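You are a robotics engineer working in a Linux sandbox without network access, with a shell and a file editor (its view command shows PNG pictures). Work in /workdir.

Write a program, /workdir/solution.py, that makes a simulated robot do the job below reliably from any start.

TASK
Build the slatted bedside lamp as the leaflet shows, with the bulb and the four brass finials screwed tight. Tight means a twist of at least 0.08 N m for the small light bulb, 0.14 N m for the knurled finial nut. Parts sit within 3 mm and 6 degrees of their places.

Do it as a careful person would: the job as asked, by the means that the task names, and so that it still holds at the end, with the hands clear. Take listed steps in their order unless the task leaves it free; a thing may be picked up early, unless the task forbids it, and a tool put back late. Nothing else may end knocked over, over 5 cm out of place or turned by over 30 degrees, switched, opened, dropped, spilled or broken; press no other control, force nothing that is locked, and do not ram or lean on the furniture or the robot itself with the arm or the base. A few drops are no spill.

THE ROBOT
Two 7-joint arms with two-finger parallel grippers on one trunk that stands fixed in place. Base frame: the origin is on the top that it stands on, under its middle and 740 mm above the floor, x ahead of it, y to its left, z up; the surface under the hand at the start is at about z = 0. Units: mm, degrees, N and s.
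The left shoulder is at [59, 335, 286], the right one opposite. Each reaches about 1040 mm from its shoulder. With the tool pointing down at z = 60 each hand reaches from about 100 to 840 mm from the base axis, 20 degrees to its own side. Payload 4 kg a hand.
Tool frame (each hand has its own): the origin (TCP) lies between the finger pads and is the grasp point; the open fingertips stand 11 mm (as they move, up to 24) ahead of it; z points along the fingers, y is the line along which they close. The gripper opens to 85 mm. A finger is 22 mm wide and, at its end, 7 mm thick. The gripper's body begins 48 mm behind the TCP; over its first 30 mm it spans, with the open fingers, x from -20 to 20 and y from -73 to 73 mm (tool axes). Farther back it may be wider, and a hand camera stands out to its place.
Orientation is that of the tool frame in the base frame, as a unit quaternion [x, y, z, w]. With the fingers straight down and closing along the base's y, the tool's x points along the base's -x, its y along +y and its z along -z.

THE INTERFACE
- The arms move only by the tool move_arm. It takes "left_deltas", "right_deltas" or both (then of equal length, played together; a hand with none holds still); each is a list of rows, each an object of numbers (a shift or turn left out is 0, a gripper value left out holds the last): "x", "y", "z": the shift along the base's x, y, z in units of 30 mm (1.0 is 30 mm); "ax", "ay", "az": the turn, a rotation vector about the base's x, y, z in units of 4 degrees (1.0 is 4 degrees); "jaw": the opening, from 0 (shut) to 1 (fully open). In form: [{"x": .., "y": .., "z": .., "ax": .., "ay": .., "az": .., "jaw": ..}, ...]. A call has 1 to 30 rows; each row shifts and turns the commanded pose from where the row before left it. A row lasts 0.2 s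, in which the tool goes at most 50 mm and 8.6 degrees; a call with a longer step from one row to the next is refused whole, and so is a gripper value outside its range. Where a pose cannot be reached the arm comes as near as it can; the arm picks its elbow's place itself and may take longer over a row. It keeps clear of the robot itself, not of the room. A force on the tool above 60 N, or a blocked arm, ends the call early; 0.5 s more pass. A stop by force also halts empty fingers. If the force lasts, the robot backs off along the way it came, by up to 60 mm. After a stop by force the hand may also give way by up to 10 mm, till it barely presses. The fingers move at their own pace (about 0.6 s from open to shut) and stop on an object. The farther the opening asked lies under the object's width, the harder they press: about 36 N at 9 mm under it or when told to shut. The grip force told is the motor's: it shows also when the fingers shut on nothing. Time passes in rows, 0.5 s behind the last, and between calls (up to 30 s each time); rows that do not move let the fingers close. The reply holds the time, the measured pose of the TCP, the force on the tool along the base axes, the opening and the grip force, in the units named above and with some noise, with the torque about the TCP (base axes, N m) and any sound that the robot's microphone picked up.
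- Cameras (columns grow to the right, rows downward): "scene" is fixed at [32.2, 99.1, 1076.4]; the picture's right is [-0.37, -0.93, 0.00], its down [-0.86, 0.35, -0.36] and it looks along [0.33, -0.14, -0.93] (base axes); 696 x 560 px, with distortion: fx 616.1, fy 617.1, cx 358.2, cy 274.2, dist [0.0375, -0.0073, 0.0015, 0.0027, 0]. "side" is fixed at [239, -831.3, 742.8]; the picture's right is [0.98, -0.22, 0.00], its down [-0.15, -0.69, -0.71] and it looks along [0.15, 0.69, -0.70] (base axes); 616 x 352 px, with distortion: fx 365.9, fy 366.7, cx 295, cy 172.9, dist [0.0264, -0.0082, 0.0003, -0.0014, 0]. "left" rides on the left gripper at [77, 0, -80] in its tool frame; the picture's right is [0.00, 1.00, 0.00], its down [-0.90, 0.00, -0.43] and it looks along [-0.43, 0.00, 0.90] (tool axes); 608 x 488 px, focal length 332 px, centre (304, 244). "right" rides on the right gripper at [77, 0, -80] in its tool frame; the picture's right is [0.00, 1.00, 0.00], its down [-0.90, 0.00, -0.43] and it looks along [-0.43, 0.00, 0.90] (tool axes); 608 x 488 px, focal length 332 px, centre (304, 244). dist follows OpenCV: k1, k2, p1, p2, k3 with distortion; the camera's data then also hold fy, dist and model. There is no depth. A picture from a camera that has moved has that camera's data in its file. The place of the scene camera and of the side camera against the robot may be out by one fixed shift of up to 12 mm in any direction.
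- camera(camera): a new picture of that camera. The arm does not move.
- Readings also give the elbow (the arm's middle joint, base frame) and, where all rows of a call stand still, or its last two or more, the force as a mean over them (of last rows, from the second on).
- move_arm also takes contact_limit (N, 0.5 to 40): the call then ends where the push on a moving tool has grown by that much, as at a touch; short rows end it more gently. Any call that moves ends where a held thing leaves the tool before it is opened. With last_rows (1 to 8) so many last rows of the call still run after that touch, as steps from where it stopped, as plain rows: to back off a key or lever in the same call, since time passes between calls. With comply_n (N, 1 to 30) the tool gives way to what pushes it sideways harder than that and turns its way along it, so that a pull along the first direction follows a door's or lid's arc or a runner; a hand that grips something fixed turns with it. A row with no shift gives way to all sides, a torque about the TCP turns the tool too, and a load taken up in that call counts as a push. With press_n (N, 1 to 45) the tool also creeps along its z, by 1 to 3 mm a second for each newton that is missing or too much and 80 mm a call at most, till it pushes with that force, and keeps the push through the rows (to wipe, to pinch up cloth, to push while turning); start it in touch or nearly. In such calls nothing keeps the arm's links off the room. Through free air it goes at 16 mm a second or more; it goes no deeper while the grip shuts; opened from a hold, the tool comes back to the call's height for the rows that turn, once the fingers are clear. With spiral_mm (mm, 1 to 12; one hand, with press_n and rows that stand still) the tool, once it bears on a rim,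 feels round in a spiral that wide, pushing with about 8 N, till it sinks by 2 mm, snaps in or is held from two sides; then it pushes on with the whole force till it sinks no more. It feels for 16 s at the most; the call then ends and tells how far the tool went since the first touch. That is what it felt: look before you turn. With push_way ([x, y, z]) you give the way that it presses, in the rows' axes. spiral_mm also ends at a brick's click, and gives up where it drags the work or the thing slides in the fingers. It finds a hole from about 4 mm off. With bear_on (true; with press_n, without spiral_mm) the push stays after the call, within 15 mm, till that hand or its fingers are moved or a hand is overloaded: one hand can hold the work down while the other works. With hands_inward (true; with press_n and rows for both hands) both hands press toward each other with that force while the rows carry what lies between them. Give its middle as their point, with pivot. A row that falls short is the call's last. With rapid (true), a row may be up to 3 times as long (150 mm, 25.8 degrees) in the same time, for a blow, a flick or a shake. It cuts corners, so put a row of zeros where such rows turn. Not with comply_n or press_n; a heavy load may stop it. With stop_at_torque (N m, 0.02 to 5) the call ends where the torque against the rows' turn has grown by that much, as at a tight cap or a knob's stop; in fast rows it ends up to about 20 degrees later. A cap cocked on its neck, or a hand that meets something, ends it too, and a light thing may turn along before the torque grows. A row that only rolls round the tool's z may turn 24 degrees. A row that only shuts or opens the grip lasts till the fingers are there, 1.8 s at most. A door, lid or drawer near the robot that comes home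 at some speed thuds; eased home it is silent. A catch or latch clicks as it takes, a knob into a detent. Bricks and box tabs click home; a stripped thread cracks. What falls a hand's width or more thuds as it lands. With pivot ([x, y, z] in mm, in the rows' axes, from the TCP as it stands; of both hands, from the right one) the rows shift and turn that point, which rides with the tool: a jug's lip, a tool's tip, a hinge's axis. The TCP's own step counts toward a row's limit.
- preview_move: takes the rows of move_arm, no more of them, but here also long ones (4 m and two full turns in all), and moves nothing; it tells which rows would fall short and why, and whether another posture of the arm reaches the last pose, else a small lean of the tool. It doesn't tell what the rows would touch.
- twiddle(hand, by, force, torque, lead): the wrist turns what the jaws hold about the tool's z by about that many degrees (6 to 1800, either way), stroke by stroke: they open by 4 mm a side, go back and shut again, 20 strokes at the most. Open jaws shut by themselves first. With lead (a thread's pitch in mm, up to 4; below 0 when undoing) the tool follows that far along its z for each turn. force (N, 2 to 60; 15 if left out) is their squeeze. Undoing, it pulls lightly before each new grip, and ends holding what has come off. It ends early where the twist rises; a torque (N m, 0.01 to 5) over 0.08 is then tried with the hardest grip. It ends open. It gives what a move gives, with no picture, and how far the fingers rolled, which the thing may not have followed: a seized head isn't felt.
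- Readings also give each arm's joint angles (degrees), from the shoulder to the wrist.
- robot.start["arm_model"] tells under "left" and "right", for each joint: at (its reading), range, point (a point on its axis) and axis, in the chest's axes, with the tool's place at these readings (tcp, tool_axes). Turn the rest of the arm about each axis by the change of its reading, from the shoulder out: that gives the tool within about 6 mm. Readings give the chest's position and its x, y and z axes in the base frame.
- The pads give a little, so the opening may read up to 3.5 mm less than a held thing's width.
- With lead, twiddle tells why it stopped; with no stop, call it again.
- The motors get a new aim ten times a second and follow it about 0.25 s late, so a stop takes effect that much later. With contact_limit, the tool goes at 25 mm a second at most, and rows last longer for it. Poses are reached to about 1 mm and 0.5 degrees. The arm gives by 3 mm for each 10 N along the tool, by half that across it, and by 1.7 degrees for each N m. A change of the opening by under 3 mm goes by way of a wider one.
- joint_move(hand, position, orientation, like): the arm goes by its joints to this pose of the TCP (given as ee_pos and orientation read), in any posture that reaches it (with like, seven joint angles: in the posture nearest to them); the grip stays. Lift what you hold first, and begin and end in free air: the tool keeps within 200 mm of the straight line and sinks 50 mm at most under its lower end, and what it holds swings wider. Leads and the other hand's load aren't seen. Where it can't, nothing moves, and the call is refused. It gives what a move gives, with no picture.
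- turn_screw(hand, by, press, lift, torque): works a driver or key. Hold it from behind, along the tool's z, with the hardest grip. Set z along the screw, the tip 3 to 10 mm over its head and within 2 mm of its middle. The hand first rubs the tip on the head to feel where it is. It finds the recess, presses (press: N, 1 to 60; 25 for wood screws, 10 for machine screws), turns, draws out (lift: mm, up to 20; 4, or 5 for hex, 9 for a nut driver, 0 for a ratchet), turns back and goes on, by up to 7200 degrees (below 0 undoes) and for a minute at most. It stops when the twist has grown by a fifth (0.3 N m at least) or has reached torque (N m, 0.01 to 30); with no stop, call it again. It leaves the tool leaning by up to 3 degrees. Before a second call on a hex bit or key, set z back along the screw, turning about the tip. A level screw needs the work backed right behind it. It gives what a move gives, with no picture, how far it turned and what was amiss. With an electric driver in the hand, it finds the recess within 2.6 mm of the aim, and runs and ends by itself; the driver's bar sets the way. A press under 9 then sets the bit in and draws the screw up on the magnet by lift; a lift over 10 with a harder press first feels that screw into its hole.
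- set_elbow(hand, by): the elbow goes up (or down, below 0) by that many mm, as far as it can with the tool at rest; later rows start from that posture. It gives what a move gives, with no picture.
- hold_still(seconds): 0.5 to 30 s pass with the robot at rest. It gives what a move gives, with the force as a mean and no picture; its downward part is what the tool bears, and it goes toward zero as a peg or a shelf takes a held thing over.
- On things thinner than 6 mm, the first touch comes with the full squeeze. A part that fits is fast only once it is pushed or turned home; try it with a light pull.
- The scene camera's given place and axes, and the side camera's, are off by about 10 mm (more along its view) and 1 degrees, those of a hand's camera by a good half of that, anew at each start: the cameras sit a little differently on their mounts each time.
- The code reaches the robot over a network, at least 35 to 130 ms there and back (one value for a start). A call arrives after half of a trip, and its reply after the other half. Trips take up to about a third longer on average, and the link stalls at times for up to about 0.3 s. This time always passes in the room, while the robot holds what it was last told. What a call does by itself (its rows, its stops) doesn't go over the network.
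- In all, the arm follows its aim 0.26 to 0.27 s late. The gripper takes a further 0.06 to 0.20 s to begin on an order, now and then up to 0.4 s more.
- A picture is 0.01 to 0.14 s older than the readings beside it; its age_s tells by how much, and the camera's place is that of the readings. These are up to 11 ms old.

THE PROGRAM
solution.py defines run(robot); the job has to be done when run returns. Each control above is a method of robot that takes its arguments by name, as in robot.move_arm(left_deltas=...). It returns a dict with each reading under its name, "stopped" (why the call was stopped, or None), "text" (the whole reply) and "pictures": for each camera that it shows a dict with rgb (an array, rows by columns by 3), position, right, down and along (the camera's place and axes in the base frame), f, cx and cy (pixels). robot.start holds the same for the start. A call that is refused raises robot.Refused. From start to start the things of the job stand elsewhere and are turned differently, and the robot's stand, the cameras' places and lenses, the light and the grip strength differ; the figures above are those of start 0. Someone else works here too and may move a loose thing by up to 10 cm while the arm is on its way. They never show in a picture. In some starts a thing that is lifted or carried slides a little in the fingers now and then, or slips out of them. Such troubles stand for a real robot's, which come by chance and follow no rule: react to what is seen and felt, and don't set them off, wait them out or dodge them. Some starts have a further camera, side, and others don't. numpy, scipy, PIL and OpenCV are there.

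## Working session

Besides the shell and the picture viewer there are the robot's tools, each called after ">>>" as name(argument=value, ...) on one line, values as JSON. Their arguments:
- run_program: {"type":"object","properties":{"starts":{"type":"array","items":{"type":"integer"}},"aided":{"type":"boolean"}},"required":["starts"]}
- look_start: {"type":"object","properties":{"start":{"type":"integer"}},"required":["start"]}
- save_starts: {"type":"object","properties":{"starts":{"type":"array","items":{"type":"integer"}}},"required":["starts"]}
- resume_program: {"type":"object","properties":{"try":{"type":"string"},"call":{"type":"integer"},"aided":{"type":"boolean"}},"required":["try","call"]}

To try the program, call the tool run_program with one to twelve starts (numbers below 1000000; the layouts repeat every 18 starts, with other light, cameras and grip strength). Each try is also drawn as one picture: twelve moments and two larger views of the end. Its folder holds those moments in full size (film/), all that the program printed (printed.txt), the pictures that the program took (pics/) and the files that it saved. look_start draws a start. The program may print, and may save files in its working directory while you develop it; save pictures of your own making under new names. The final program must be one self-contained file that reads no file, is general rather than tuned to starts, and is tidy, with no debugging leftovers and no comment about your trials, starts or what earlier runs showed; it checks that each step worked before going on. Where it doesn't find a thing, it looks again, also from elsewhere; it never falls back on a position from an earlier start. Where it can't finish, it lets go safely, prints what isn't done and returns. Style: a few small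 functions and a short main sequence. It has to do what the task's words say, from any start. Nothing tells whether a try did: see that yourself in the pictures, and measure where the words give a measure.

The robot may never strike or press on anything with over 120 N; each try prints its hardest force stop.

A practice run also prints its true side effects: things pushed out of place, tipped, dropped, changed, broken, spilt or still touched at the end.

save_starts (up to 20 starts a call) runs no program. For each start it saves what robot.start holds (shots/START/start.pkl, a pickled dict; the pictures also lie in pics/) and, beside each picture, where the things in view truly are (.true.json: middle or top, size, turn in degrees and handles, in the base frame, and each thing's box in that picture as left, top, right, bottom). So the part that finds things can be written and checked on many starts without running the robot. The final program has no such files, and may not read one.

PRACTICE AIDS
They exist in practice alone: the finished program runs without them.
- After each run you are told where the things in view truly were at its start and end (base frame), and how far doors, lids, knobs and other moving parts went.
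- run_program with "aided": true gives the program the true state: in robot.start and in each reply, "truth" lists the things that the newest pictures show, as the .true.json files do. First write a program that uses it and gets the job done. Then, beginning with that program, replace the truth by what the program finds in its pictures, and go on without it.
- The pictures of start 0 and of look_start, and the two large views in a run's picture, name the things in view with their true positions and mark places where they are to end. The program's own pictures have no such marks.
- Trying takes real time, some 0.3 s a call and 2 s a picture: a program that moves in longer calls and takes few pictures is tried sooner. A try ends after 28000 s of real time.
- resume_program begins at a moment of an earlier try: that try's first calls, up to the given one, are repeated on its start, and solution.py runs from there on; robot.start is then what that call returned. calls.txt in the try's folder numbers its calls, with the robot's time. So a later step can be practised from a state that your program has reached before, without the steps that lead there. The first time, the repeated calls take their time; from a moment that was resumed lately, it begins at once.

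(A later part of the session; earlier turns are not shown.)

```bash
cd /workdir && ls && wc -l lamp.py && cat mk.py && cat probe_corner.py
```

```text
__pycache__
arm1.py
cal0.pkl
dev.py
drift.py
drop.py
drop2.py
edit1.py
edit2.py
edit3.py
edit4.py
edit5.py
ends.py
ex.py
exp0.py
fit0.py
lamp.py
lamp_v1.py
lamp_v2.py
lamp_v3.py
lamp_v4a.py
lamp_v4b.py
lamp_v5.py
lamp_v6.py
lib0.py
lib1.py
mk.py
mont.py
nutdata.py
off.py
par.sh
pic.py
pics
probe.py
probe_corner.py
probe_lift.py
probe_pole.py
probe_torque.py
runs
shots
show.sh
slip.py
sol_019.py
solution.py
start0
stats.py
t1.py
t10.py
t11.py
t12.py
t13.py
t14.py
t15.py
t16.py
t17.py
t18.py
t19.py
t2.py
t20.py
t3.py
t30.py
t31.py
t32.py
t33.py
t34.py
t35.py
t36.py
t37.py
t38.py
t39.py
t4.py
t40.py
t41.py
t42.py
t43.py
t5.py
t6.py
t7.py
t8.py
t9.py
tail.py
truth.py
v
vis.py
1317 lamp.py
# builds solution.py from lamp.py; with "dev", log() writes to log.txt; extra files are appended
import sys,re
s=open('/workdir/lamp.py').read()
if 'dev' in sys.argv:
    s=s.replace('''def log(*a):
    pass
''','''np.set_printoptions(precision=2, suppress=True, linewidth=200)
def log(*a):
    with open("log.txt", "a") as f:
        print(*[round(float(x), 2) if isinstance(x, (float, np.floating)) else x for x in a], *([f"@{log.time}"] if str(a[0]) in ("plan", "TROUBLE") else []), file=f)
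''')
    for f in sys.argv[2:]: s+='\n\n'+open(f).read()
else:
    s=s.replace('def log(*a):\n    pass\nlog.time = 0\n\n','')
    s=''.join(l for l in s.splitlines(True) if not re.search(r'(^\s*|: )log[(.]',l))
open('/workdir/solution.py','w').write(s)
def run(robot):
    table = Table(robot)
    table.survey(SURVEY, 0)
    for part, place, tilt in ((PARTS[-1], (660, 560, 25), 35), (PARTS[0], (600, -650, 20), 40)):
        things = sorted((t for t in table.things if t.kind == part.kind), key=lambda t: norm(t.pose.pos - place))
        arm = table.arms[place[1] < 0]
        room = Clearance(table.solids(things[0]))
        _, _, hold, _ = min((g for g in grasps(table, things[0], room, [arm]) if g[1] is arm), key=lambda g: g[0])
        pick(table, arm, things[0], hold)
        arm.travel(Pose(place, spin(180)) * twist(-tilt * PITCH) * part.grasp())
        arm.release(); arm.play([STILL] * 5); arm.move(arm.tool.at(CRUISE))
    for number in (1, 2):
        views = table.survey(SURVEY + OUTSKIRTS * (number > 1), 20 * (number % 3) - 10 * (number > 0))
        table.search(views)
        log("RESULT", number, table.lacking(), [(t.kind, t.middle.round().tolist()) for t in table.things if t.kind not in SLATS])
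    for kind, part in (("bulb", PARTS[0]), ("nut", PARTS[-1])):
        table.things = [t for t in table.things if t.kind != kind or norm(t.middle) > 720]
        try:
            arm = fetch(table, part); log("FETCHED", kind); set_aside(table, arm, table.arms)
        except Trouble as trouble:
            log("TROUBLE", trouble); free_hands(table)
```

```bash
cd /workdir && sed -n 1,520p lamp.py
```

```text
"""Builds the slatted bedside lamp.  Units: mm, degrees, N, N m.

The hand cameras find the parts by fitting their shapes to the pictures. Each part is then fetched, put in its seat by
sight and touch, screwed tight if it has a thread, and checked. After any trouble the table is looked over anew.
"""
import functools
import itertools
from collections import Counter
from dataclasses import dataclass

import cv2
import numpy as np
from scipy import ndimage
from scipy.optimize import least_squares
from scipy.spatial.transform import Rotation as Rot


class Trouble(Exception):
    """A step did not go as it should."""


def log(*a):
    pass
log.time = 0

# ---------------------------------------------------------------- geometry

def wrap(angle, period=360):
    return (angle + period / 2) % period - period / 2


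def norm(v):
    return np.linalg.norm(v, axis=-1)


def bearing(v):
    return np.degrees(np.arctan2(v[1], v[0]))


def spin(yaw):
    return Rot.from_euler("z", yaw, degrees=True)


def down(yaw, pitch=0):
    """The tool pointing down; a negative pitch raises its camera's side."""
    return spin(yaw) * Rot.from_euler("y", 180 - pitch, degrees=True)


class Pose:
    """A rigid motion: call it on points, chain it with *."""

    def __init__(self, pos=(0, 0, 0), rot=Rot.identity()):
        self.pos, self.rot = np.array(pos, float), rot

    def __call__(self, points):
        return self.rot.apply(np.array(points, float)) + self.pos

    def __mul__(self, other):
        return Pose(self(other.pos), self.rot * other.rot)

    def inv(self):
        return Pose(-self.rot.inv().apply(self.pos), self.rot.inv())

    def at(self, z):
        return Pose([*self.pos[:2], z], self.rot)

    @property
    def flat(self):
        """The nearest pose that stands level on the table."""
        return Pose(self.pos, spin(self.yaw)).at(0)

    @property
    def yaw(self):
        return bearing(self.rot.apply([0, 1, 0])) - 90

    @property
    def tilt(self):
        """The angle between the z axis and straight down."""
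        return np.degrees(np.arccos(np.clip(-self.rot.apply([0, 0, 1])[2], -1, 1)))


X, Y, Z, ROLL, PITCH, YAW = np.eye(6)


def twist(v):
    """The pose for a sum of multiples of X, Y, Z, ROLL, PITCH and YAW."""
    return Pose(v[:3], Rot.from_rotvec(v[3:], degrees=True))


# ---------------------------------------------------------------- the things, as convex solids

def box(x, y, z0, z1):
    return np.array(list(itertools.product((-x, x), (-y, y), (z0, z1))), float)


def lathe(*profile):
    """A solid of revolution from (radius, height) pairs."""
    angles = np.linspace(0, 2 * np.pi, 32, endpoint=False)
    return np.array([(r * np.cos(a), r * np.sin(a), z) for r, z in profile for a in angles])


def centre(solid):
    return (solid.min(0) + solid.max(0)) / 2


def dome(radius, z, height, start=0):
    return [(radius * np.cos(a), z + height * np.sin(a)) for a in np.radians(np.arange(start, 90, 10))]


BASE_TOP, SLAT_HEIGHT, ROD_TOP = 30, 22, 150.3
RODS = np.array([[56, 56, 0], [-56, 56, 0], [-56, -56, 0], [56, -56, 0]], float)
SHAPES = {
    "walnut": [box(75, 8, 0, 21.5)],
    "maple": [box(75, 8, 0, 21.5)],
    "nut": [lathe((7, 0), (10.9, 4.2), (10.9, 14.5), (8.9, 18.6), (5.5, 21.3), (1, 22))],
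    "bulb": [lathe((7.3, 20), (19.5, 46), *dome(22.6, 55.5, 22.5, -10)), lathe((4, 0), (7, 4), (7, 20))],
    "sleeve": [lathe((29, 0), (29, 104)), lathe((25.5, 104))],
    "block": [box(25, 25, 0, 24)],
    "base": [box(82, 82, 28.6, 28.6)] + [lathe((3, 30), (3, 149.3), (2.1, ROD_TOP)) + rod for rod in RODS],
    "leaflet": [box(80 - 5 * i, 210, 0, 17.5 * (i + 1)) + [80 + 5 * i, 0, 0] for i in range(15)],
    "robot": [lathe((55, 0), (55, 30)), box(30, 32, 0, 90) + [30, 0, 0],
              *(lathe((50, 0), (50, 900)) + column for column in ([0, 0, 0], [60, 330, 0], [60, -330, 0]))],
}
SLATS = ("walnut", "maple")
HOLES = [lathe((3.6, 21.5)) + [x, 0, 0] for x in (-56, 56)]
UPRIGHT = Pose()
LYING = {  # a part on its side
    "walnut": twist(10.75 * Y + 8 * Z + 90 * ROLL),
    "maple": twist(10.75 * Y + 8 * Z + 90 * ROLL),
    "nut": twist(-10 * X + 10.9 * Z + 90 * PITCH),
    "bulb": twist(-53 * X + 7 * Z + 74 * PITCH),
    "sleeve": twist(-52 * X + 29 * Z + 90 * PITCH),
}
TILTS = {"nut": (0, 48, 90, 138, 172), "bulb": (0, 74), "sleeve": (0, 90)}  # at which the round parts can rest


@dataclass(frozen=True)
class Grip:
    height: float   # of the pads' contact above the part's foot
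    ahead: float    # of that contact before the TCP
    back: float     # this far back, the fingertips are just clear of the part
    play: float     # the fingers open this much wider than the part
    squeeze: float  # and are told to close this much under its width


GRIPS = {
    "walnut": Grip(14, 16, 30, 12, 15),
    "maple": Grip(14, 16, 30, 12, 15),
    "nut": Grip(10, 17.5, 30, 14, 15),
    "bulb": Grip(55.5, -3, 55, 18, 8),
    "sleeve": Grip(88, 12, 38, 18, 8),
}


@dataclass(eq=False)
class Thing:
    kind: str
    pose: Pose               # of the spot that it would rest on
    posture: Pose = UPRIGHT  # its own pose as seen from that spot
    doubtful: bool = False   # whether it may have fallen over
    quality: float = 0       # of the best sighting

    @property
    def lying(self):
        return self.posture is not UPRIGHT

    @property
    def shape(self):
        return [self.posture(solid) for solid in SHAPES[self.kind]]

    @property
    def middle(self):
        return self.pose(centre(self.shape[0]))

    @property
    def level(self):
        """Whether it rests flat on the table."""
        return self.pose.tilt > 179.9 and abs(self.pose.pos[2]) < 0.1

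    @property
    def width(self):
        return np.ptp(self.shape[0][:, 1])

    @property
    def opening(self):
        return self.width + GRIPS[self.kind].play

    @property
    def symmetry(self):
        """A turn on the spot that leaves it as it is."""
        return 180 if self.kind in SLATS else 360 if self.lying else 90 if self.kind == "block" else 1

    def grasp(self, offset=0, pitch=0):
        """A pose of the tool, in the part's frame, that holds it."""
        grip = GRIPS[self.kind]
        height = min(grip.height, self.shape[0][:, 2].mean() + 6) if self.lying else grip.height
        return Pose([offset, 0, height], down(0, pitch)) * twist(-grip.ahead * Z)


def solids_of(things):
    return [thing.pose(solid) for thing in things for solid in thing.shape]


def filled(*limits):
    """Points that fill a box, at most 6 mm apart."""
    axes = [np.linspace(low, high, 2 + int((high - low) / 6)) for low, high in np.reshape(limits, (3, 2))]
    return np.stack(np.meshgrid(*axes), -1).reshape(-1, 3)


@functools.cache
def hand_points(gap):
    """Points that fill the fingers, the gripper, its camera and the wrist, in the tool's frame."""
    h = gap / 2
    half = np.vstack([filled(-11, 11, h, h + 8, 8, 24), filled(-11, 11, h, h + 14, -13, 8),
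                      filled(-14, 14, h, h + 31, -30, -13), filled(-20, 20, h, h + 40, -50, -30),
                      filled(-20, 20, 0, 62 + h / 4, -90, -50), filled(-36, 36, 0, 30, -130, -55),
                      filled(40, 108, 0, 26, -110, -70), filled(-47, 85, 0, 47, -190, -140)])
    return np.vstack([half, half * [1, -1, 1]])


# ---------------------------------------------------------------- seeing

class View:
    """A hand camera's picture; mount is the error of the camera's given place."""

    def __init__(self, picture, mount):
        axes = np.column_stack([picture[key] for key in ("right", "down", "along")])
        self.given = Pose(picture["position"], Rot.from_matrix(axes))
        self.camera = self.given * twist(mount)
        self.centre, self.f = np.array([picture["cx"], picture["cy"]]), picture["f"]
        self.rgb = cv2.GaussianBlur(picture["rgb"].astype(np.float32), (0, 0), 0.7)
        self.masks = colours(self.rgb)

    def project(self, points):
        q = (points - self.camera.pos) @ self.camera.rot.as_matrix()
        return q[:, :2] / np.maximum(q[:, 2:], 1) * self.f + self.centre

    def hit(self, pixels, z):
        """Where the rays of some pixels meet the level z."""
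        pixels = np.reshape(pixels, (-1, 2))
        rays = self.camera.rot.apply(np.c_[(pixels - self.centre) / self.f, np.ones(len(pixels))])
        return self.camera.pos + rays * (z - self.camera.pos[2]) / np.minimum(rays[:, 2:], -1e-3)

    def shows(self, pixels, last_row=483):
        return ((pixels > 4) & (pixels < [2 * self.centre[0] - 5, last_row])).all(-1)


def sample(image, pixels):
    pixels = pixels.reshape(-1, *pixels.shape[-2:]).astype(np.float32)
    return cv2.remap(image, pixels, None, cv2.INTER_CUBIC, borderMode=cv2.BORDER_REPLICATE)


def colours(rgb):
    """Masks of the materials, judged against the grey table."""
    r, g, b = np.moveaxis(np.log(rgb + 8), 2, 0)
    image = np.dstack([g, r - g, g - b])
    pixels = image[:280:3, ::3].reshape(-1, 3)
    grey = pixels[(pixels[:, 0] > 4.3) & (norm(pixels[:, 1:] - [-0.05, 0]) < 0.15)]
    light, red, yellow = np.moveaxis(image - np.median(grey if len(grey) else pixels, 0), 2, 0)
    return {"brass": yellow > 0.5, "white": (light > 0.22) & (yellow < 0.13),
            "oak": (light > 0.1) & (yellow > 0.13) & (red > 0.05),
            "brown": (red > 0.17) & (light < 0.05) & (yellow < 0.45)}


def holes(view):
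    """The middles of the dark spots that are about as big as a slat's hole."""
    grey = view.rgb.mean(2)
    size = int(14 * view.f / (view.camera.pos[2] - SLAT_HEIGHT)) | 1
    disc = cv2.getStructuringElement(cv2.MORPH_ELLIPSE, (size, size))
    dark = 1 - grey / (5 + cv2.morphologyEx(grey, cv2.MORPH_CLOSE, disc))
    _, labels, stats, middles = cv2.connectedComponentsWithStats((dark > 0.3).astype(np.uint8))
    found = []
    for i, (x, y, w, h, area) in enumerate(stats):
        roundish = area > max(5, 0.55 * w * h) and max(w, h) < min(size, 2.5 * min(w, h))
        if roundish and min(x, y) > 1 and view.shows(middles[i]):
            window = np.s_[y - 1:y + h + 1, x - 1:x + w + 1]
            m = cv2.moments(np.clip(dark[window] - 0.15, 0, 0.4) * cv2.dilate(np.uint8(labels[window] == i), None))
            found.append((x - 1 + m["m10"] / m["m00"], y - 1 + m["m01"] / m["m00"]))
    return np.reshape(found, (-1, 2))


def hole_pairs(view, slack):
    """Pairs of holes, 112 mm apart, with a plain narrow strip between them."""
    pixels = holes(view)
    points = view.hit(pixels, 21.5)
    for i, j in itertools.combinations(range(len(points)), 2):
        if abs(norm(points[i] - points[j]) - 112) < slack:
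            line = np.linspace(points[i], points[j], 24)[3:-3]
            aside = np.cross(points[i] - points[j], [0, 0, 0.2])
            top, *sides = (np.log(sample(view.rgb, view.project(line + k * aside))[0].clip(0) + 10) for k in (0, 1, -1))
            if np.percentile(norm(top - np.median(top, 0)), 80) < 0.2 < min(np.median(norm(top - s)) for s in sides):
                yield pixels[[i, j]]


def calibrate(views):
    """The mount error with which the views of one camera agree on the slats' holes."""
    seen = [(view, pair) for view in views for pair in hole_pairs(view, 8)]

    def places(mount):
        for view in views:
            view.camera = view.given * twist(mount)
        return np.reshape([view.hit(pair, 21.5)[:, :2] for view, pair in seen], (-1, 2))

    def errors(mount, i, j):
        p = places(mount)
        return np.r_[(p[i] - p[j]).ravel(), norm(p[::2] - p[1::2]) - 112, mount / [50, 50, 50, 5, 5, 5]]

    mount = np.zeros(6)
    for gate in (30, 12, 3):
        ends = places(mount)
        middles = np.repeat(ends[::2] + ends[1::2], 2, axis=0) / 2
        same = np.triu(np.maximum(norm(ends[:, None] - ends), norm(middles[:, None] - middles)) < gate, 1)
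        mount = least_squares(errors, mount, loss="cauchy", f_scale=gate / 6, args=np.nonzero(same)).x
    log("mount", mount, same.sum(), np.median(np.abs(errors(mount, *np.nonzero(same)))))
    places(mount)
    return mount


def rim(view, solid):
    """A solid's silhouette: its corners, and its sides' lengths and outward normals in the picture."""
    corners = solid[cv2.convexHull(np.float32(view.project(solid)), returnPoints=False).ravel()]
    sides = np.diff(view.project(np.r_[corners, corners[:1]]), axis=0)
    return corners, norm(sides), sides[:, ::-1] * [1, -1] / (norm(sides)[:, None] + 1e-9)


def outline(view, solids, hiding=()):
    """Points along the visible silhouettes of some solids, with their normals in the picture."""
    everything = [*solids, *hiding]
    rims, points, normals = [rim(view, solid) for solid in everything], [], []
    for corners, lengths, outward in rims[:len(solids)]:
        ends = np.r_[0, np.cumsum(lengths)]
        at = np.linspace(0, ends[-1], int(np.clip(ends[-1] / 4, 60, 400)), endpoint=False)
        points.append(np.column_stack([np.interp(at, ends, np.r_[c, c[0]]) for c in corners.T]))
        normals.append(outward[np.searchsorted(ends[:-1], at, "right") - 1])
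    owner = np.repeat(range(len(solids)), [len(line) for line in points])
    points, normals = np.vstack(points), np.vstack(normals)
    pixels = view.project(points)
    keep = view.shows(pixels)
    for i, (solid, (corners, _, outward)) in enumerate(zip(everything, rims)):
        outside = (pixels @ outward.T - (view.project(corners) * outward).sum(1)).max(1) > 2
        keep &= outside | (owner == i) | (points[:, 2] > solid[:, 2].max() - 1)
    return points[keep], normals[keep]


def edges(view, points, normals, reach):
    """Which points of an outline have an edge of the picture near them, and the pixels of those edges."""
    pixels, offsets = view.project(points), np.arange(-reach - 1, reach + 1.1, 0.25)
    profile = sample(view.rgb, pixels[:, None] + offsets[:, None] * normals[:, None])
    contrast = norm(profile[:, 8:] - profile[:, :-8])
    best = contrast.argmax(1)
    near = (contrast.max(1) > 15) & (best > 0) & (best < contrast.shape[1] - 1)
    return points[near], normals[near], (pixels + offsets[best + 4, None] * normals)[near]


def fit(views, solids, pose, reaches=(6, 3, 2), free=(X, Y, YAW), hiding=()):
    """Moves solids along their free axes onto the pictures' edges.

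    Gives the new pose and the share of the outline that lies on an edge."""
    for reach in reaches:
        lines = [(view, *outline(view, [pose(solid) for solid in solids], hiding)) for view in views]
        lines = [(view, points, normals) for view, points, normals in lines if len(points) >= 20]
        if not lines:
            return pose, 0
        found, back = [(view, *edges(view, points, normals, reach)) for view, points, normals in lines], pose.inv()

        def misses(v):
            shift = pose * twist(v @ free) * back
            return np.concatenate([((view.project(shift(p)) - edge) * n).sum(1) for view, p, n, edge in found])

        change = least_squares(lambda v: np.r_[misses(v), v / 10], np.zeros(len(free)),
                               loss="cauchy", f_scale=reach / 4, ftol=1e-3).x
        half_mm = np.concatenate([0.5 * view.f / norm(p - view.camera.pos) for view, p, *_ in found])
        score = (np.abs(misses(change)) < np.maximum(1, half_mm)).sum() / sum(len(line[1]) for line in lines)
        pose = pose * twist(change @ free)
    return pose, score


def patches(view, mask, z, least, most):
    """Poses of the mask's patches whose area on the level z is in a range."""
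    mask = cv2.morphologyEx(np.uint8(mask), cv2.MORPH_OPEN, np.ones((3, 3)))
    for contour in cv2.findContours(mask, cv2.RETR_EXTERNAL, cv2.CHAIN_APPROX_SIMPLE)[0]:
        shape = np.float32(view.hit(contour, z)[:, :2])
        if least < cv2.contourArea(cv2.convexHull(shape)) < most:
            middle, _, yaw = cv2.minAreaRect(shape)
            yield Pose([*middle, 0], spin(yaw))


def cover(view, solids):
    """A mask of the silhouettes of some solids."""
    mask = np.zeros(view.rgb.shape[:2], np.uint8)
    for solid in solids:
        cv2.fillConvexPoly(mask, cv2.convexHull(np.int32(view.project(solid))), 1)
    return mask


def share(view, kind, solid):
    """How much of a solid's silhouette has the colour of a kind."""
    inside = cover(view, [solid]) > 0
    return view.masks[COLOURS[kind]][inside].sum() / max(1, inside.sum())


COLOURS = {"walnut": "brown", "maple": "white", "nut": "brass", "bulb": "white", "sleeve": "white",
           "block": "oak", "base": "oak"}
PATCHES = [  # how upright things show: the height of the patch, and its least and greatest area
    ("nut", 11, 200, 900), ("bulb", 52, 700, 3000), ("sleeve", 60, 1200, 14000), ("sleeve", 104, 1800, 3600),
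    ("block", 24, 1200, 4500), ("base", 30, 12000, 45000)]


def detect(view):
    """The upright things on the table in a view, each with how well its model fits."""
    for pair in hole_pairs(view, 2):
        a, b = view.hit(pair, 21.5)
        pose = Pose((a + b) / 2, spin(bearing(b - a))).at(0)
        for kind in SLATS:
            if share(view, kind, pose(box(50, 6, 21.5, 21.5))) > 0.6:
                yield Thing(kind, pose), fit([view], SHAPES[kind], pose, (2,))[1]
    for kind, *patch in PATCHES:
        for guess in patches(view, view.masks[COLOURS[kind]], *patch):
            pose, score = fit([view], SHAPES[kind], guess, (3, 2) if kind == "nut" else (14, 8, 4, 2))
            if share(view, kind, pose(SHAPES[kind][0])) > (0.08 if kind == "sleeve" else 0.25):
                yield Thing(kind, pose), score


FAR_EDGE = 800  # of the table, with the wall behind it
CELL = 3
GRID = np.stack(np.meshgrid(np.arange(-150, 850, CELL), np.arange(-900, 750, CELL), [0], indexing="ij"), -1)[:, :, 0]


def find_leaflet(views):
    """The leaflet is the wide white area behind a straight foot."""
    white, seen = np.zeros((2, *GRID.shape[:2]), np.float32)
    for view in views:
        pixels = view.project(GRID.reshape(-1, 3)).reshape(*white.shape, 2)
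        white += view.shows(pixels, 280) * sample(np.float32(view.masks["white"]), pixels)
        seen += view.shows(pixels, 280)
    window, best = np.mgrid[-40:41, -80:81, :1].reshape(3, -1).T * CELL, (0, Pose([FAR_EDGE, 0, 0]))
    for yaw in np.arange(-20, 21, 2):
        x, y, _ = spin(-yaw).apply(window).T
        kernel = np.where((x > 0) & (abs(y) < 205), 1.0, -1.0) * (x > -20) * (x < 50) * (abs(y) < 225)
        score = cv2.filter2D(white / (seen + 0.1), -1, kernel.reshape(81, 161))
        if score.max() > best[0]:
            best = score.max(), Pose(GRID.reshape(-1, 3)[score.argmax()], spin(yaw))
    return Thing("leaflet", best[1])


def find_base(views):
    """The base's pose in the view that shows it best, with its x axis along the grain of the wood."""
    found = [(score * view.shows(view.project(thing.pose(thing.shape[0])), 300).mean() - view.camera.pos[2] / 2000,
              view, thing.pose)
             for view in views for thing, score in detect(view) if thing.kind == "base" and score > 0.6]
    if not found:
        raise Trouble("the lamp's base is not in sight")
    _, view, pose = max(found, key=lambda sighting: sighting[0])
    top = np.mgrid[-70:70:1.0, -70:70:1.0, 30:31].reshape(3, -1).T
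    wood = sample(view.rgb[..., 2].copy(), view.project(pose(top)).reshape(140, 140, 2))
    along, across = (np.abs(np.diff(wood, axis=axis)).clip(0, 6).mean() for axis in (0, 1))
    log("grain", along, across)
    return pose if along < across else pose * twist(90 * YAW)


def lumps(views, kind, alike, unlike):
    """Guesses at parts in any position: the biggest lumps of their colour that the views agree on.

    The known solids that are alike in colour don't count; they and the unlike ones may hide a part."""
    space = GRID[::2, ::2, None] + np.arange(10, 170, 2 * CELL)[:, None] * Z[:3]
    votes, vetoes = np.zeros((2, *space.shape[:3]))
    for view in views:
        mask, pixels = view.masks[COLOURS[kind]], view.project(space.reshape(-1, 3))
        explained, hidden = (cv2.dilate(cover(view, solids), np.ones((7, 7))) > 0 for solids in (alike, alike + unlike))
        shown = view.shows(pixels, 280)
        columns, rows = np.int32(pixels[shown] + 0.5).T
        votes.flat[shown] += (mask & ~explained)[rows, columns]
        vetoes.flat[shown] += (~mask & ~hidden)[rows, columns]
    labels = ndimage.label((votes >= 2) & (votes >= 3 * vetoes))[0]
    weights = np.bincount(labels.ravel(), np.where(labels, votes, 0).ravel())
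    for label in np.argsort(-weights)[:min(8, np.count_nonzero(weights > 20))]:
        points, weight = space[labels == label], votes[labels == label] ** 2
        middle = np.average(points, 0, weight)
        axis = np.linalg.eigh((points - middle).T * weight @ (points - middle))[1][:, -1]
        along = spin(bearing(axis)) * twist(-np.degrees(np.arcsin(axis[2])) * PITCH).rot
        yield Thing(kind, Pose(middle - along.apply(centre(SHAPES[kind][0])), along))


def variants(guess):
    """The ways in which a part may have come to rest where a guess has it."""
    kind, pose = guess.kind, guess.pose
    if kind in SLATS:
        starts = [pose * twist(pitch * PITCH) for pitch in (-10, 0, 10)] + [pose.flat]
        return [Thing(kind, start * twist(shift * X), posture)
                for start in starts for shift in (-25, 0, 25) for posture in (UPRIGHT, LYING[kind])]
    turns = [spin(yaw) * twist(tilt * PITCH).rot for tilt in TILTS[kind] for yaw in range(0, 360 if tilt else 1, 30)]
    return [Thing(kind, Pose(guess.middle - turn.apply(centre(SHAPES[kind][0])), turn).at(
        -turn.apply(np.vstack(SHAPES[kind]))[:, 2].min())) for turn in turns]


def identify(views, guess, others):
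    """The part, in whatever position, that fits several views best near a guess, and how well it fits."""
    views = [view for view in views if view.shows(view.project(guess.middle[None]), 300)]
    hiding = [solid for solid in others if norm(solid - guess.middle).min() < 160]

    def refined(things, reaches, free):
        found = []
        for thing in things:
            pose, score = fit(views, thing.shape, thing.pose, reaches, free, hiding)
            lowest = pose(np.vstack(thing.shape))[:, 2].min()
            found.append((Thing(thing.kind, pose, thing.posture), score * (lowest > -4), min(abs(lowest), 4)))
        return sorted(found, key=lambda f: f[2] / 20 - f[1])

    near, coarse, fine = guess, (14, 7, 3), (10, 6, 4, 3, 2)
    if guess.kind == "nut":  # its highlights would lead a wide fit astray
        shifts = np.mgrid[-9:10:3, -9:10:3, :1].T.reshape(-1, 3)
        spots = (Thing("nut", Pose(guess.middle + shift).at(0)) for shift in shifts)
        near, coarse, fine = refined(spots, (3, 3), (X, Y))[0][0], (3, 3), (4, 3, 3, 2, 2)
    rough = refined(variants(near), coarse, (X, Y, Z))
    thing, score, _ = refined([guess] + [thing for thing, *_ in rough[:12]], fine, np.eye(6))[0]
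    if thing.kind in TILTS:
        turn = spin(bearing(thing.pose.rot.apply(Z[:3]))) * twist((180 - thing.pose.tilt) * PITCH).rot
        thing.pose = Pose(thing.pose.pos, turn)
    if norm(thing.pose.flat(thing.shape[0]) - thing.pose(thing.shape[0])).max() < 5:
        thing.pose = fit(views, thing.shape, thing.pose.flat, hiding=hiding)[0]
```

```bash
cd /workdir && sed -n 520,930p lamp.py
```

```text
        thing.pose = fit(views, thing.shape, thing.pose.flat, hiding=hiding)[0]
    coloured = any(share(view, thing.kind, thing.pose(thing.shape[0])) > 0.2 for view in views)
    return thing, score * (coloured and Clearance(others)(thing.middle[None]) > 4)


class Clearance:
    """Tells how far points are, sideways, from whatever stands as high as they are."""

    def __init__(self, solids):
        height = np.zeros(GRID.shape[:2], np.float32)
        for solid in sorted(solids, key=lambda s: s[:, 2].max()):
            cells = np.int32(np.round((solid - GRID[0, 0])[:, 1::-1] / CELL))
            cv2.fillConvexPoly(height, cv2.convexHull(cells), solid[:, 2].max())
        self.layers = np.array([cv2.distanceTransform(np.uint8(height <= z), cv2.DIST_L2, 3) for z in range(0, 280, 6)])

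    def __call__(self, points):
        cells = np.c_[(points[:, 2] - 3) // 6, np.round((points - GRID[0, 0])[:, :2] / CELL)]
        cells = np.clip(cells, 0, np.array(self.layers.shape) - 1).astype(int)
        return CELL * min(self.layers[tuple(cells.T)].min(), 300)


# ---------------------------------------------------------------- moving

CRUISE = 280  # the height at which the hands pass over everything
UPPER_ARM, FOREARM, HAND = 420.8, 314.4, 309.5
ROW_UNITS = {"x": 30, "y": 30, "z": 30, "ax": 4, "ay": 4, "az": 4}
STILL = np.zeros(6)


def corner(a, b, opposite):
    """The angle between the sides a and b of a triangle."""
    return np.degrees(np.arccos(np.clip((a * a + b * b - opposite * opposite) / (2 * a * b), -1, 1)))


class Arm:
    def __init__(self, robot, side):
        self.robot, self.side, self.mount = robot, side, np.zeros(6)
        self.sign = 1 if side == "left" else -1
        self.shoulder = np.add(robot.start["chest position"], [59, 335 * self.sign, 0])
        self.part = self.held = None  # the thing in the hand and its pose in the tool's frame
        self.lens_places, self.offset = [], np.zeros(3)  # the offset makes the readings agree with the camera
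        self.read(robot.start)

    @property
    def tool(self):
        return Pose(self.reading.pos + self.offset, self.reading.rot)

    def read(self, reply):
        """Takes in a reply's readings; gives the reason if the call was stopped."""
        self.reading = Pose(reply[f"{self.side}_ee_pos"], Rot.from_quat(reply[f"{self.side}_orientation"]))
        self.gap, self.torque = reply[f"{self.side}_grip_width"], reply[f"{self.side}_wrist_torque"][2]
        log.time = reply.get("time", log.time)
        if reply["stopped"] and "changed by as" not in reply["stopped"] or reply.get("sound"): log("    >", (reply["stopped"] or "")[:75], reply.get("sound"), self.tool.pos, self.gap)
        return reply["stopped"]

    def joints(self, tool):
        """The joint angles for a pose with the elbow up; the forearm's own roll is left out."""
        wrist, (_, y, z) = tool([0, 0, -HAND]) - self.shoulder, tool.rot.as_matrix().T
        lean = np.degrees(np.arccos(wrist[2] / norm(wrist))) - corner(UPPER_ARM, norm(wrist), FOREARM)
        elbow = 180 - corner(UPPER_ARM, FOREARM, norm(wrist))
        forearm = Rot.from_euler("yz", [lean + elbow, bearing(wrist)], degrees=True).apply([0, 0, 1])
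        hinge = np.cross(forearm, z)
        roll = wrap(180 + self.sign * bearing([hinge @ y, np.cross(hinge, y) @ z]))
        return np.array([-self.sign * bearing(wrist), lean, 0, elbow, 0, np.degrees(np.arccos(forearm @ z)), roll])

    def reaches(self, tool):
        """Whether the tool can get to a pose from the cruising height, clear of the trunk and of the wall."""
        from_trunk = norm(np.linspace(self.shoulder, tool([0, 0, -HAND]))[:, :2])
        if from_trunk.min() < 75 or from_trunk[-1] < 105 or tool([[0, 0, 0], [108, 0, -90]])[:, 0].max() > FAR_EDGE:
            return False
        postures = (self.joints(tool.at(z)) for z in (tool.pos[2], tool.pos[2] + 60, CRUISE))
        return all(19 < q[3] < 142 and q[5] < 112 and abs(q[6]) < 160 for q in postures)

    def check(self, stop, expected=False):
        """Raises Trouble if the held part is gone or a move was stopped unexpectedly."""
        if self.part and (self.gap < self.part.width - 4.5 or "left the tool" in (stop or "")):
            self.release()
            raise Trouble("a part slipped out of the fingers")
        if stop and not expected:
            raise Trouble(stop)
        return stop

    def play(self, steps, gap=None, **options):
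        """Runs steps of (mm, degrees); gives the reason if a touch that was looked for stopped them."""
        rows = [dict(zip(ROW_UNITS, np.divide(step, list(ROW_UNITS.values())).tolist())) for step in steps]
        if gap is not None:
            rows[0]["jaw"] = min(gap / 85, 1)
        return self.check(self.read(self.robot.move_arm(**{f"{self.side}_deltas": rows}, **options)), bool(options))

    def move(self, goal, step=45, **options):
        """Goes straight to a pose."""
        change = np.r_[goal.pos - self.tool.pos, (goal.rot * self.tool.rot.inv()).as_rotvec(degrees=True)]
        count = min(30, int(max(norm(change[:3]) / step, norm(change[3:]) / 8)) + 1)
        return self.play([change / count] * count, **options)

    def ease(self, goal, force):
        """Goes to a pose in ever shorter stages, which is precise; tells whether a touch stopped it."""
        return any(self.move(goal * twist(-back * Z), 5, contact_limit=force) for back in (17, 8, 3, 0))

    def swing(self, pose):
        """Goes to a pose by the joints; tells whether there was a way."""
        try:
            reply = self.robot.joint_move(hand=self.side, position=pose.pos.tolist(),
                                          orientation=pose.rot.as_quat().tolist(), like=self.joints(pose).tolist())
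        except self.robot.Refused:
            log("  refused", pose.pos, pose.tilt)
            return False
        self.check(self.read(reply))
        return True

    def travel(self, goal):
        """Goes to a pose over everything."""
        if self.tool.pos[2] < CRUISE - 10:
            self.move(self.tool.at(CRUISE))
        above, detour = goal.at(max(goal.pos[2], CRUISE)), Pose([430, 200 * self.sign, CRUISE], down(180))
        if not (self.swing(above) or self.swing(detour) and self.swing(above)):
            raise Trouble("the arm finds no way")
        if goal.pos[2] < CRUISE:
            self.move(goal)
        if norm(self.tool.pos - goal.pos) > 12:
            raise Trouble("the arm fell short")

    def park(self):
        home = Pose([300, 620 * self.sign, 330], down(180 * self.sign))
        if norm(self.tool.pos - home.pos) > 30:
            self.travel(home)

    def grip(self, gap):
        self.play([STILL], gap)

    def clamp(self, thing):
        """Closes the fingers on a part."""
        self.grip(thing.width - GRIPS[thing.kind].squeeze)
        if abs(self.gap - thing.width + 0.5) > 3.5:
            log("  gap", self.gap)
            raise Trouble(f"the fingers missed the {thing.kind}")
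        self.part = thing

    def release(self, gap=None):
        gap, self.part, self.held = gap or self.part.opening, None, None
        self.grip(gap)

    def foot(self):
        """The height of the held part's foot."""
        return (self.tool * self.held).pos[2]

    def rise(self):
        """Lifts the held part gently till its foot is over the rods; tells whether something held it back."""
        return self.move(self.tool.at(self.tool.pos[2] + max(0, ROD_TOP + 15 - self.foot())), 5, contact_limit=5)

    def lower(self, z, step=2, force=3):
        """Lowers the held part's foot to a height, or till it touches; gives the height reached."""
        self.move(self.tool.at(self.tool.pos[2] + z - self.foot()), step, contact_limit=force)
        log("  lower", round(z, 1), round(self.foot(), 1))
        return self.foot()

    def look(self):
        """A picture from the hand's camera, once the arm has settled."""
        self.play([STILL])
        view = View(self.robot.camera(camera=self.side)["pictures"][self.side], self.mount)
        self.lens_places.append(self.reading.inv()(view.given.pos))
        self.offset = view.given.pos - self.reading(np.mean(self.lens_places[:len(SURVEY)], 0))
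        return view

    def measure(self, view, thing, pose, free):
        """Fits a part that is near the fingers to a picture."""
        fingers = [self.tool(box(12, 10, -50, 24) + side * (self.gap / 2 + 9) * Y[:3]) for side in (-1, 1)]
        marks = HOLES if thing.kind in SLATS and not thing.lying else []
        return fit([view], thing.shape + marks, pose, free=free, hiding=fingers)

    def follow_slide(self, view):
        """Measures how far the held part has slid down or tilted; gives how well that explains the picture."""
        pose, tilt, fits = self.tool * self.held, PITCH - np.radians(GRIPS[self.part.kind].height) * X, []
        for free in [(Z,), (Z, tilt)] if self.part.kind in SLATS else [(Z,)]:
            for slide in range(-4, 17, 4):
                found, score = self.measure(view, self.part, pose * twist(-slide * Z), free)
                fits.append((score - 0.12 * (len(free) - 1) - norm(found.pos - pose.pos) / 100, found))
        score, found = max(fits, key=lambda f: f[0])
        log("  slide", self.gap, (pose.inv() * found).pos, (pose.inv() * found).rot.as_rotvec(degrees=True)[1], score, self.offset)
        if score > 0.35:
            self.held = self.tool.inv() * found
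        return score


# ---------------------------------------------------------------- the table

# Where the left hand looks from, as x, y, z, yaw and pitch; the right hand mirrors it.
SURVEY = [(400, 90, 310, 40, -5), (350, 280, 300, 80, 0), (270, 110, 330, 130, -15), (460, 200, 380, 170, -20),
          (320, 300, 290, 190, -5), (370, 250, 300, 280, -10), (330, 450, 360, 210, -15)]
OUTSKIRTS = [(580, 330, 360, 190, -15), (560, 520, 340, 200, -15), (450, 560, 350, 240, -15),
             (300, 560, 350, 280, -15), (280, 540, 330, 320, -10)]


class Table:
    """What is known of the loose things and of the lamp."""

    def __init__(self, robot):
        self.arms = [Arm(robot, side) for side in ("left", "right")]
        self.things, self.fixed, self.failed_grasps = [], [], []
        self.lamp, self.built = None, []

    def other(self, arm):
        return self.arms[arm is self.arms[0]]

    def lamp_solids(self, built):
        return [self.lamp(solid) for solid in SHAPES["base"] + solids_of(built)]

    def solids(self, but=None):
        """Everything but one loose thing."""
        return solids_of([t for t in self.things + self.fixed if t is not but]) + self.lamp_solids(self.built)

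    def lacking(self):
        """The kinds of which fewer are known than the lamp still needs."""
        return list(Counter(part.kind for part in PARTS[len(self.built):]) - Counter(t.kind for t in self.things))

    def survey(self, stations, turn):
        """Looks the table over with both hands' cameras and gives the views; turn varies them."""
        views, known = [], self.things
        for arm in self.arms:
            self.other(arm).park()
            arm.grip(85)
            for x, y, z, yaw, pitch in stations:
                arm.travel(Pose([x, y * arm.sign, z], down((yaw + turn) * arm.sign, pitch)))
                views.append(arm.look())
            if not arm.mount.any():
                arm.mount = calibrate(views[-len(stations):])
        self.fixed = self.fixed or [find_leaflet(views), Thing("robot", UPRIGHT)]
        self.lamp, self.things = self.lamp or find_base(views), []
        for view in views:
            self.note(view)
        log("survey", self.lamp.pos, self.lamp.yaw, len(self.things), self.lacking())
        for thing in self.things:
            twins = (k for k in known if k.kind == thing.kind and norm(k.pose.pos - thing.pose.pos) < 6)
            familiar = any(twin.quality and not twin.doubtful for twin in twins)
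            thing.doubtful = bool(known) and thing.kind in GRIPS and not familiar
        self.confirm()
        return views

    def is_loose(self, view, thing):
        """Whether a sighting is neither a picture on the leaflet nor a bit of the lamp."""
        x, y, _ = self.fixed[0].pose.inv()(thing.pose.pos)
        silhouette = cover(view, [thing.pose(thing.shape[0])]) > 0
        on_lamp = cover(view, self.lamp_solids(self.built))[silhouette].sum() > 0.4 * silhouette.sum()
        return not (on_lamp or thing.kind == "base" or thing.pose.pos[0] > FAR_EDGE or (x > 0 and abs(y) < 210))

    def note(self, view):
        """Takes in the upright things that a view shows, and gives them."""
        seen = []
        for new, score in sorted(detect(view), key=lambda found: -found[1]):
            if score < (0.5 if new.kind == "nut" else 0.7) or not self.is_loose(view, new):
                continue
            near = (t for t in self.things
                    if t.kind == new.kind and norm((t.middle - new.middle)[:2]) < max(20, t.width))
            thing, quality = next(near, new), score / norm(view.camera.pos - new.pose.pos)
            if thing is new:
                new.doubtful = new.kind == "nut"
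                self.things.append(new)
            if thing.level and not thing.lying and thing not in seen:
                seen.append(thing)
                if quality > min(thing.quality, 1 / 300):
                    yaw = thing.pose.yaw + wrap(new.pose.yaw - thing.pose.yaw, thing.symmetry)
                    thing.pose, thing.quality = Pose(new.pose.pos, spin(yaw)), quality
        return seen

    def look_round(self, point):
        """Close views of a point from all sides that an arm gets to."""
        room, tools = Clearance(self.solids()), []
        for yaw in range(0, 360, 60):
            ladder = (Pose(point, down(yaw, 15)) * twist(-back * Z) for back in (110, 150, 190, 240))
            tools += [tool for tool in ladder if room(tool(hand_points(85))) > 12][:1]
        arm = max(self.arms, key=lambda arm: sum(map(arm.reaches, tools)))
        self.other(arm).park()
        arm.grip(85)
        views = []
        for tool in sorted(filter(arm.reaches, tools), key=lambda tool: arm.joints(tool)[6]):
            arm.travel(tool)
            views.append(arm.look())
        return views

    def inspect(self, guess):
        """Replaces a guess at a part that may have fallen over by what close views show."""
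        views = self.look_round(guess.middle)
        self.things = [thing for thing in self.things if thing is not guess]
        thing, score = identify(views, guess, self.solids())
        log("  inspect", thing.kind, guess.middle.round(), len(views), thing.lying, thing.middle.round(), round(180 - thing.pose.tilt), score)
        if score > 0.5:
            self.things.append(thing)

    def confirm(self):
        for thing in [thing for thing in self.things if thing.doubtful]:
            self.inspect(thing)

    def search(self, views):
        """Looks for the lacking parts in any position."""
        for kind in self.lacking():
            alike = [t for t in self.things + self.built if COLOURS[t.kind] == COLOURS[kind]]
            alike = solids_of(self.fixed + [t for t in alike if t in self.things]) + [
                self.lamp(solid) for solid in solids_of(t for t in alike if t in self.built)]
            found = [identify(views, guess, self.solids()) for guess in lumps(views, kind, alike, self.solids())]
            log("  search", kind, *(f"{t.middle.round()}{s:.2f}" for t, s in found))
            for guess, score in sorted(found, key=lambda f: -f[1])[:4]:
                if score > 0.3 and kind in self.lacking():
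                    self.inspect(guess)

    def passable(self, arm, tool):
        """Whether an arm can hold a part at a pose, well clear of the robot and the leaflet."""
        return arm.reaches(tool) and Clearance(solids_of(self.fixed))(tool.at(180).pos[None]) > 100

    def lamp_view(self, yaw, aside=0):
        return Pose(self.lamp.pos + spin(yaw).apply([25, aside, CRUISE]), down(yaw))

    def measure_lamp(self, view):
        """Finds the lamp anew, searching around if it has been moved; tells whether it had stayed put."""
        solids, before = solids_of(self.built), self.lamp
        pose, score = fit([view], SHAPES["base"] + solids, before, (8, 4, 2))
        log("  lamp", pose.pos[:2], round(pose.yaw, 2), round(score, 2))
        if score < 0.45:
            starts = (before * Pose([x, y, 0]) for x, y in itertools.product(range(-100, 101, 25), repeat=2))
            fits = (fit([view], SHAPES["base"] + solids, start, (20, 12, 6, 2)) for start in starts)
            pose, score = max(fits, key=lambda found: found[1])
            log("  searched", pose.pos[:2], round(pose.yaw, 2), round(score, 2))
        if score < 0.45:
            raise Trouble("the lamp is not where it was")
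        self.lamp = fit([view], SHAPES["base"], pose, (2, 2), hiding=[pose(solid) for solid in solids])[0]
        return norm(self.lamp.pos - before.pos) < 10

    def seated(self, views, part):
        """The pose of a part if the views show it at its seat; it may yet stand higher on its rods or thread."""
        seat = self.lamp * part.pose
        top = {"bulb": 9, "sleeve": 1, "nut": 7}.get(part.kind, max(1, 100 - seat.pos[2]))
        fits = [fit(views, part.shape, seat * twist(rise * Z), (4, 3, 2), (X, Y, Z), self.lamp_solids(self.built))
                for rise in np.arange(0, top, 4)]
        pose, score = max(fits, key=lambda found: found[1])
        log("  check", len(views), (seat.inv() * pose).pos, score)
        return pose if score > 0.38 else None


# ---------------------------------------------------------------- picking up and putting down

def holds(thing):
    """The tool's poses that hold a part with the fingertips off the table, in its frame, each with offset and pitch."""
    yaws = range(0, 360, 180 if thing.kind in SLATS or thing.lying else 15)
    offsets = (0, -10, 10, -30, 30, -50, 50) if thing.kind in SLATS else (0, -4, 4, -8, 8) if thing.lying else (0,)
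    for yaw, offset, pitch in itertools.product(yaws, offsets, (0, -15, 15, -30, 30, -40, 40, -50, -60)):
        tool = thing.pose * twist(yaw * YAW) * thing.grasp(offset, pitch)
        lift = max(0, 3.5 + abs(pitch) / 60 - tool(box(11, thing.opening / 2 + 4, 24, 24))[:, 2].min())
        if tool.tilt < 61 and lift * np.cos(np.radians(tool.tilt)) < 23 - GRIPS[thing.kind].ahead:
            yield thing.pose.inv() * tool.at(tool.pos[2] + lift), offset, pitch


def hover(tool):
    """The pose from which a grasp is approached."""
    return Pose(tool([0, 0, -50]) + [0, 0, 50], tool.rot)


def margin(room, thing, tool):
    """The room that the hand has on its way to a grasp."""
    points = hand_points(thing.opening)
    swept = np.vstack([tool(points), hover(tool)(points)])
    return room(swept) if swept[:, 2].min() > 2 else 0


def grasps(table, thing, room, placers=()):
    """The ways to take up a part as (cost, arm, hold, direct); direct ones need no second grasp from the table."""
    for hold, offset, pitch in holds(thing):
        tool = thing.pose * hold
        arms = [arm for arm in table.arms if arm.reaches(tool) and arm.reaches(hover(tool))]
        free = margin(room, thing, tool) if arms else 0
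        for arm in arms * int(free >= (2 if thing.lying and thing.kind == "nut" else 3)):
            handy = thing.kind in SLATS if thing.lying else arm in placers
            direct = handy and thing.level and pitch == 0 and abs(offset) <= 10
            failures = sum(hand is arm and norm(tried([50, 0, -200]) - tool([50, 0, -200])) < 30
                           for hand, tried in table.failed_grasps)
            awkward = (max(abs(pitch), tool.tilt) + abs(offset) / 3
                       + abs(arm.joints(tool)[6]) / 50 + norm(tool.pos - arm.shoulder) / 100)
            yield 60 * (not direct) + 80 * failures + 2000 / min(free, 25) ** 2 + awkward, arm, hold, direct


def readings(thing):
    """Ways to see a part, each with a cost: a fallen round one may be stood up, laid on its side or just moved."""
    yield 0, thing
    if thing.kind in TILTS and not thing.level and not thing.lying:
        if thing.kind == "sleeve":
            yield 0, Thing("sleeve", thing.pose * twist(104 * Z + 180 * PITCH))
        for yaw in range(0, 360, 15):
            spot = Pose(thing.middle, spin(yaw)).at(0)
            yield 100, Thing(thing.kind, thing.pose * twist(yaw * YAW) * LYING[thing.kind].inv(), LYING[thing.kind])
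            if thing.kind == "nut" and yaw < 180:
                yield 200, Thing("nut", spot, spot.inv() * thing.pose)


def best_grasp(table, things, placers=()):
    """The first of some things that can be taken up, and the safest way to do so."""
    for thing in things:
        room = Clearance(table.solids(thing))
        options = [(cost + extra, reading, *way) for extra, reading in readings(thing)
                   for cost, *way in grasps(table, reading, room, placers)]
        if options:
            cost, reading, *way = min(options, key=lambda option: option[0])
            thing.pose, thing.posture = reading.pose, reading.posture
            log("plan", thing.kind + "L" * thing.lying + "T" * (not thing.level), thing.middle[:2].round(), *(lambda a, h, d: (a.side, round((thing.pose * h).yaw), d, round(cost), h.pos.round(), round((thing.pose * h).tilt), margin(room, thing, thing.pose * h)))(*way))
            return thing, *way
    raise Trouble("no suitable part is in sight and in reach")


def still_there(table, arm, thing, hold):
    """Takes a close look at a part and corrects its pose; tells whether the planned grasp still stands."""
    before, view = thing.pose, arm.look()
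    seen = thing in table.note(view)
    pose, score = arm.measure(view, thing, thing.pose, (X, Y, YAW) if thing.symmetry > 1 else (X, Y))
    log("  seen", seen, (before.inv() * pose).pos[:2], wrap(pose.yaw - before.yaw), score)
```

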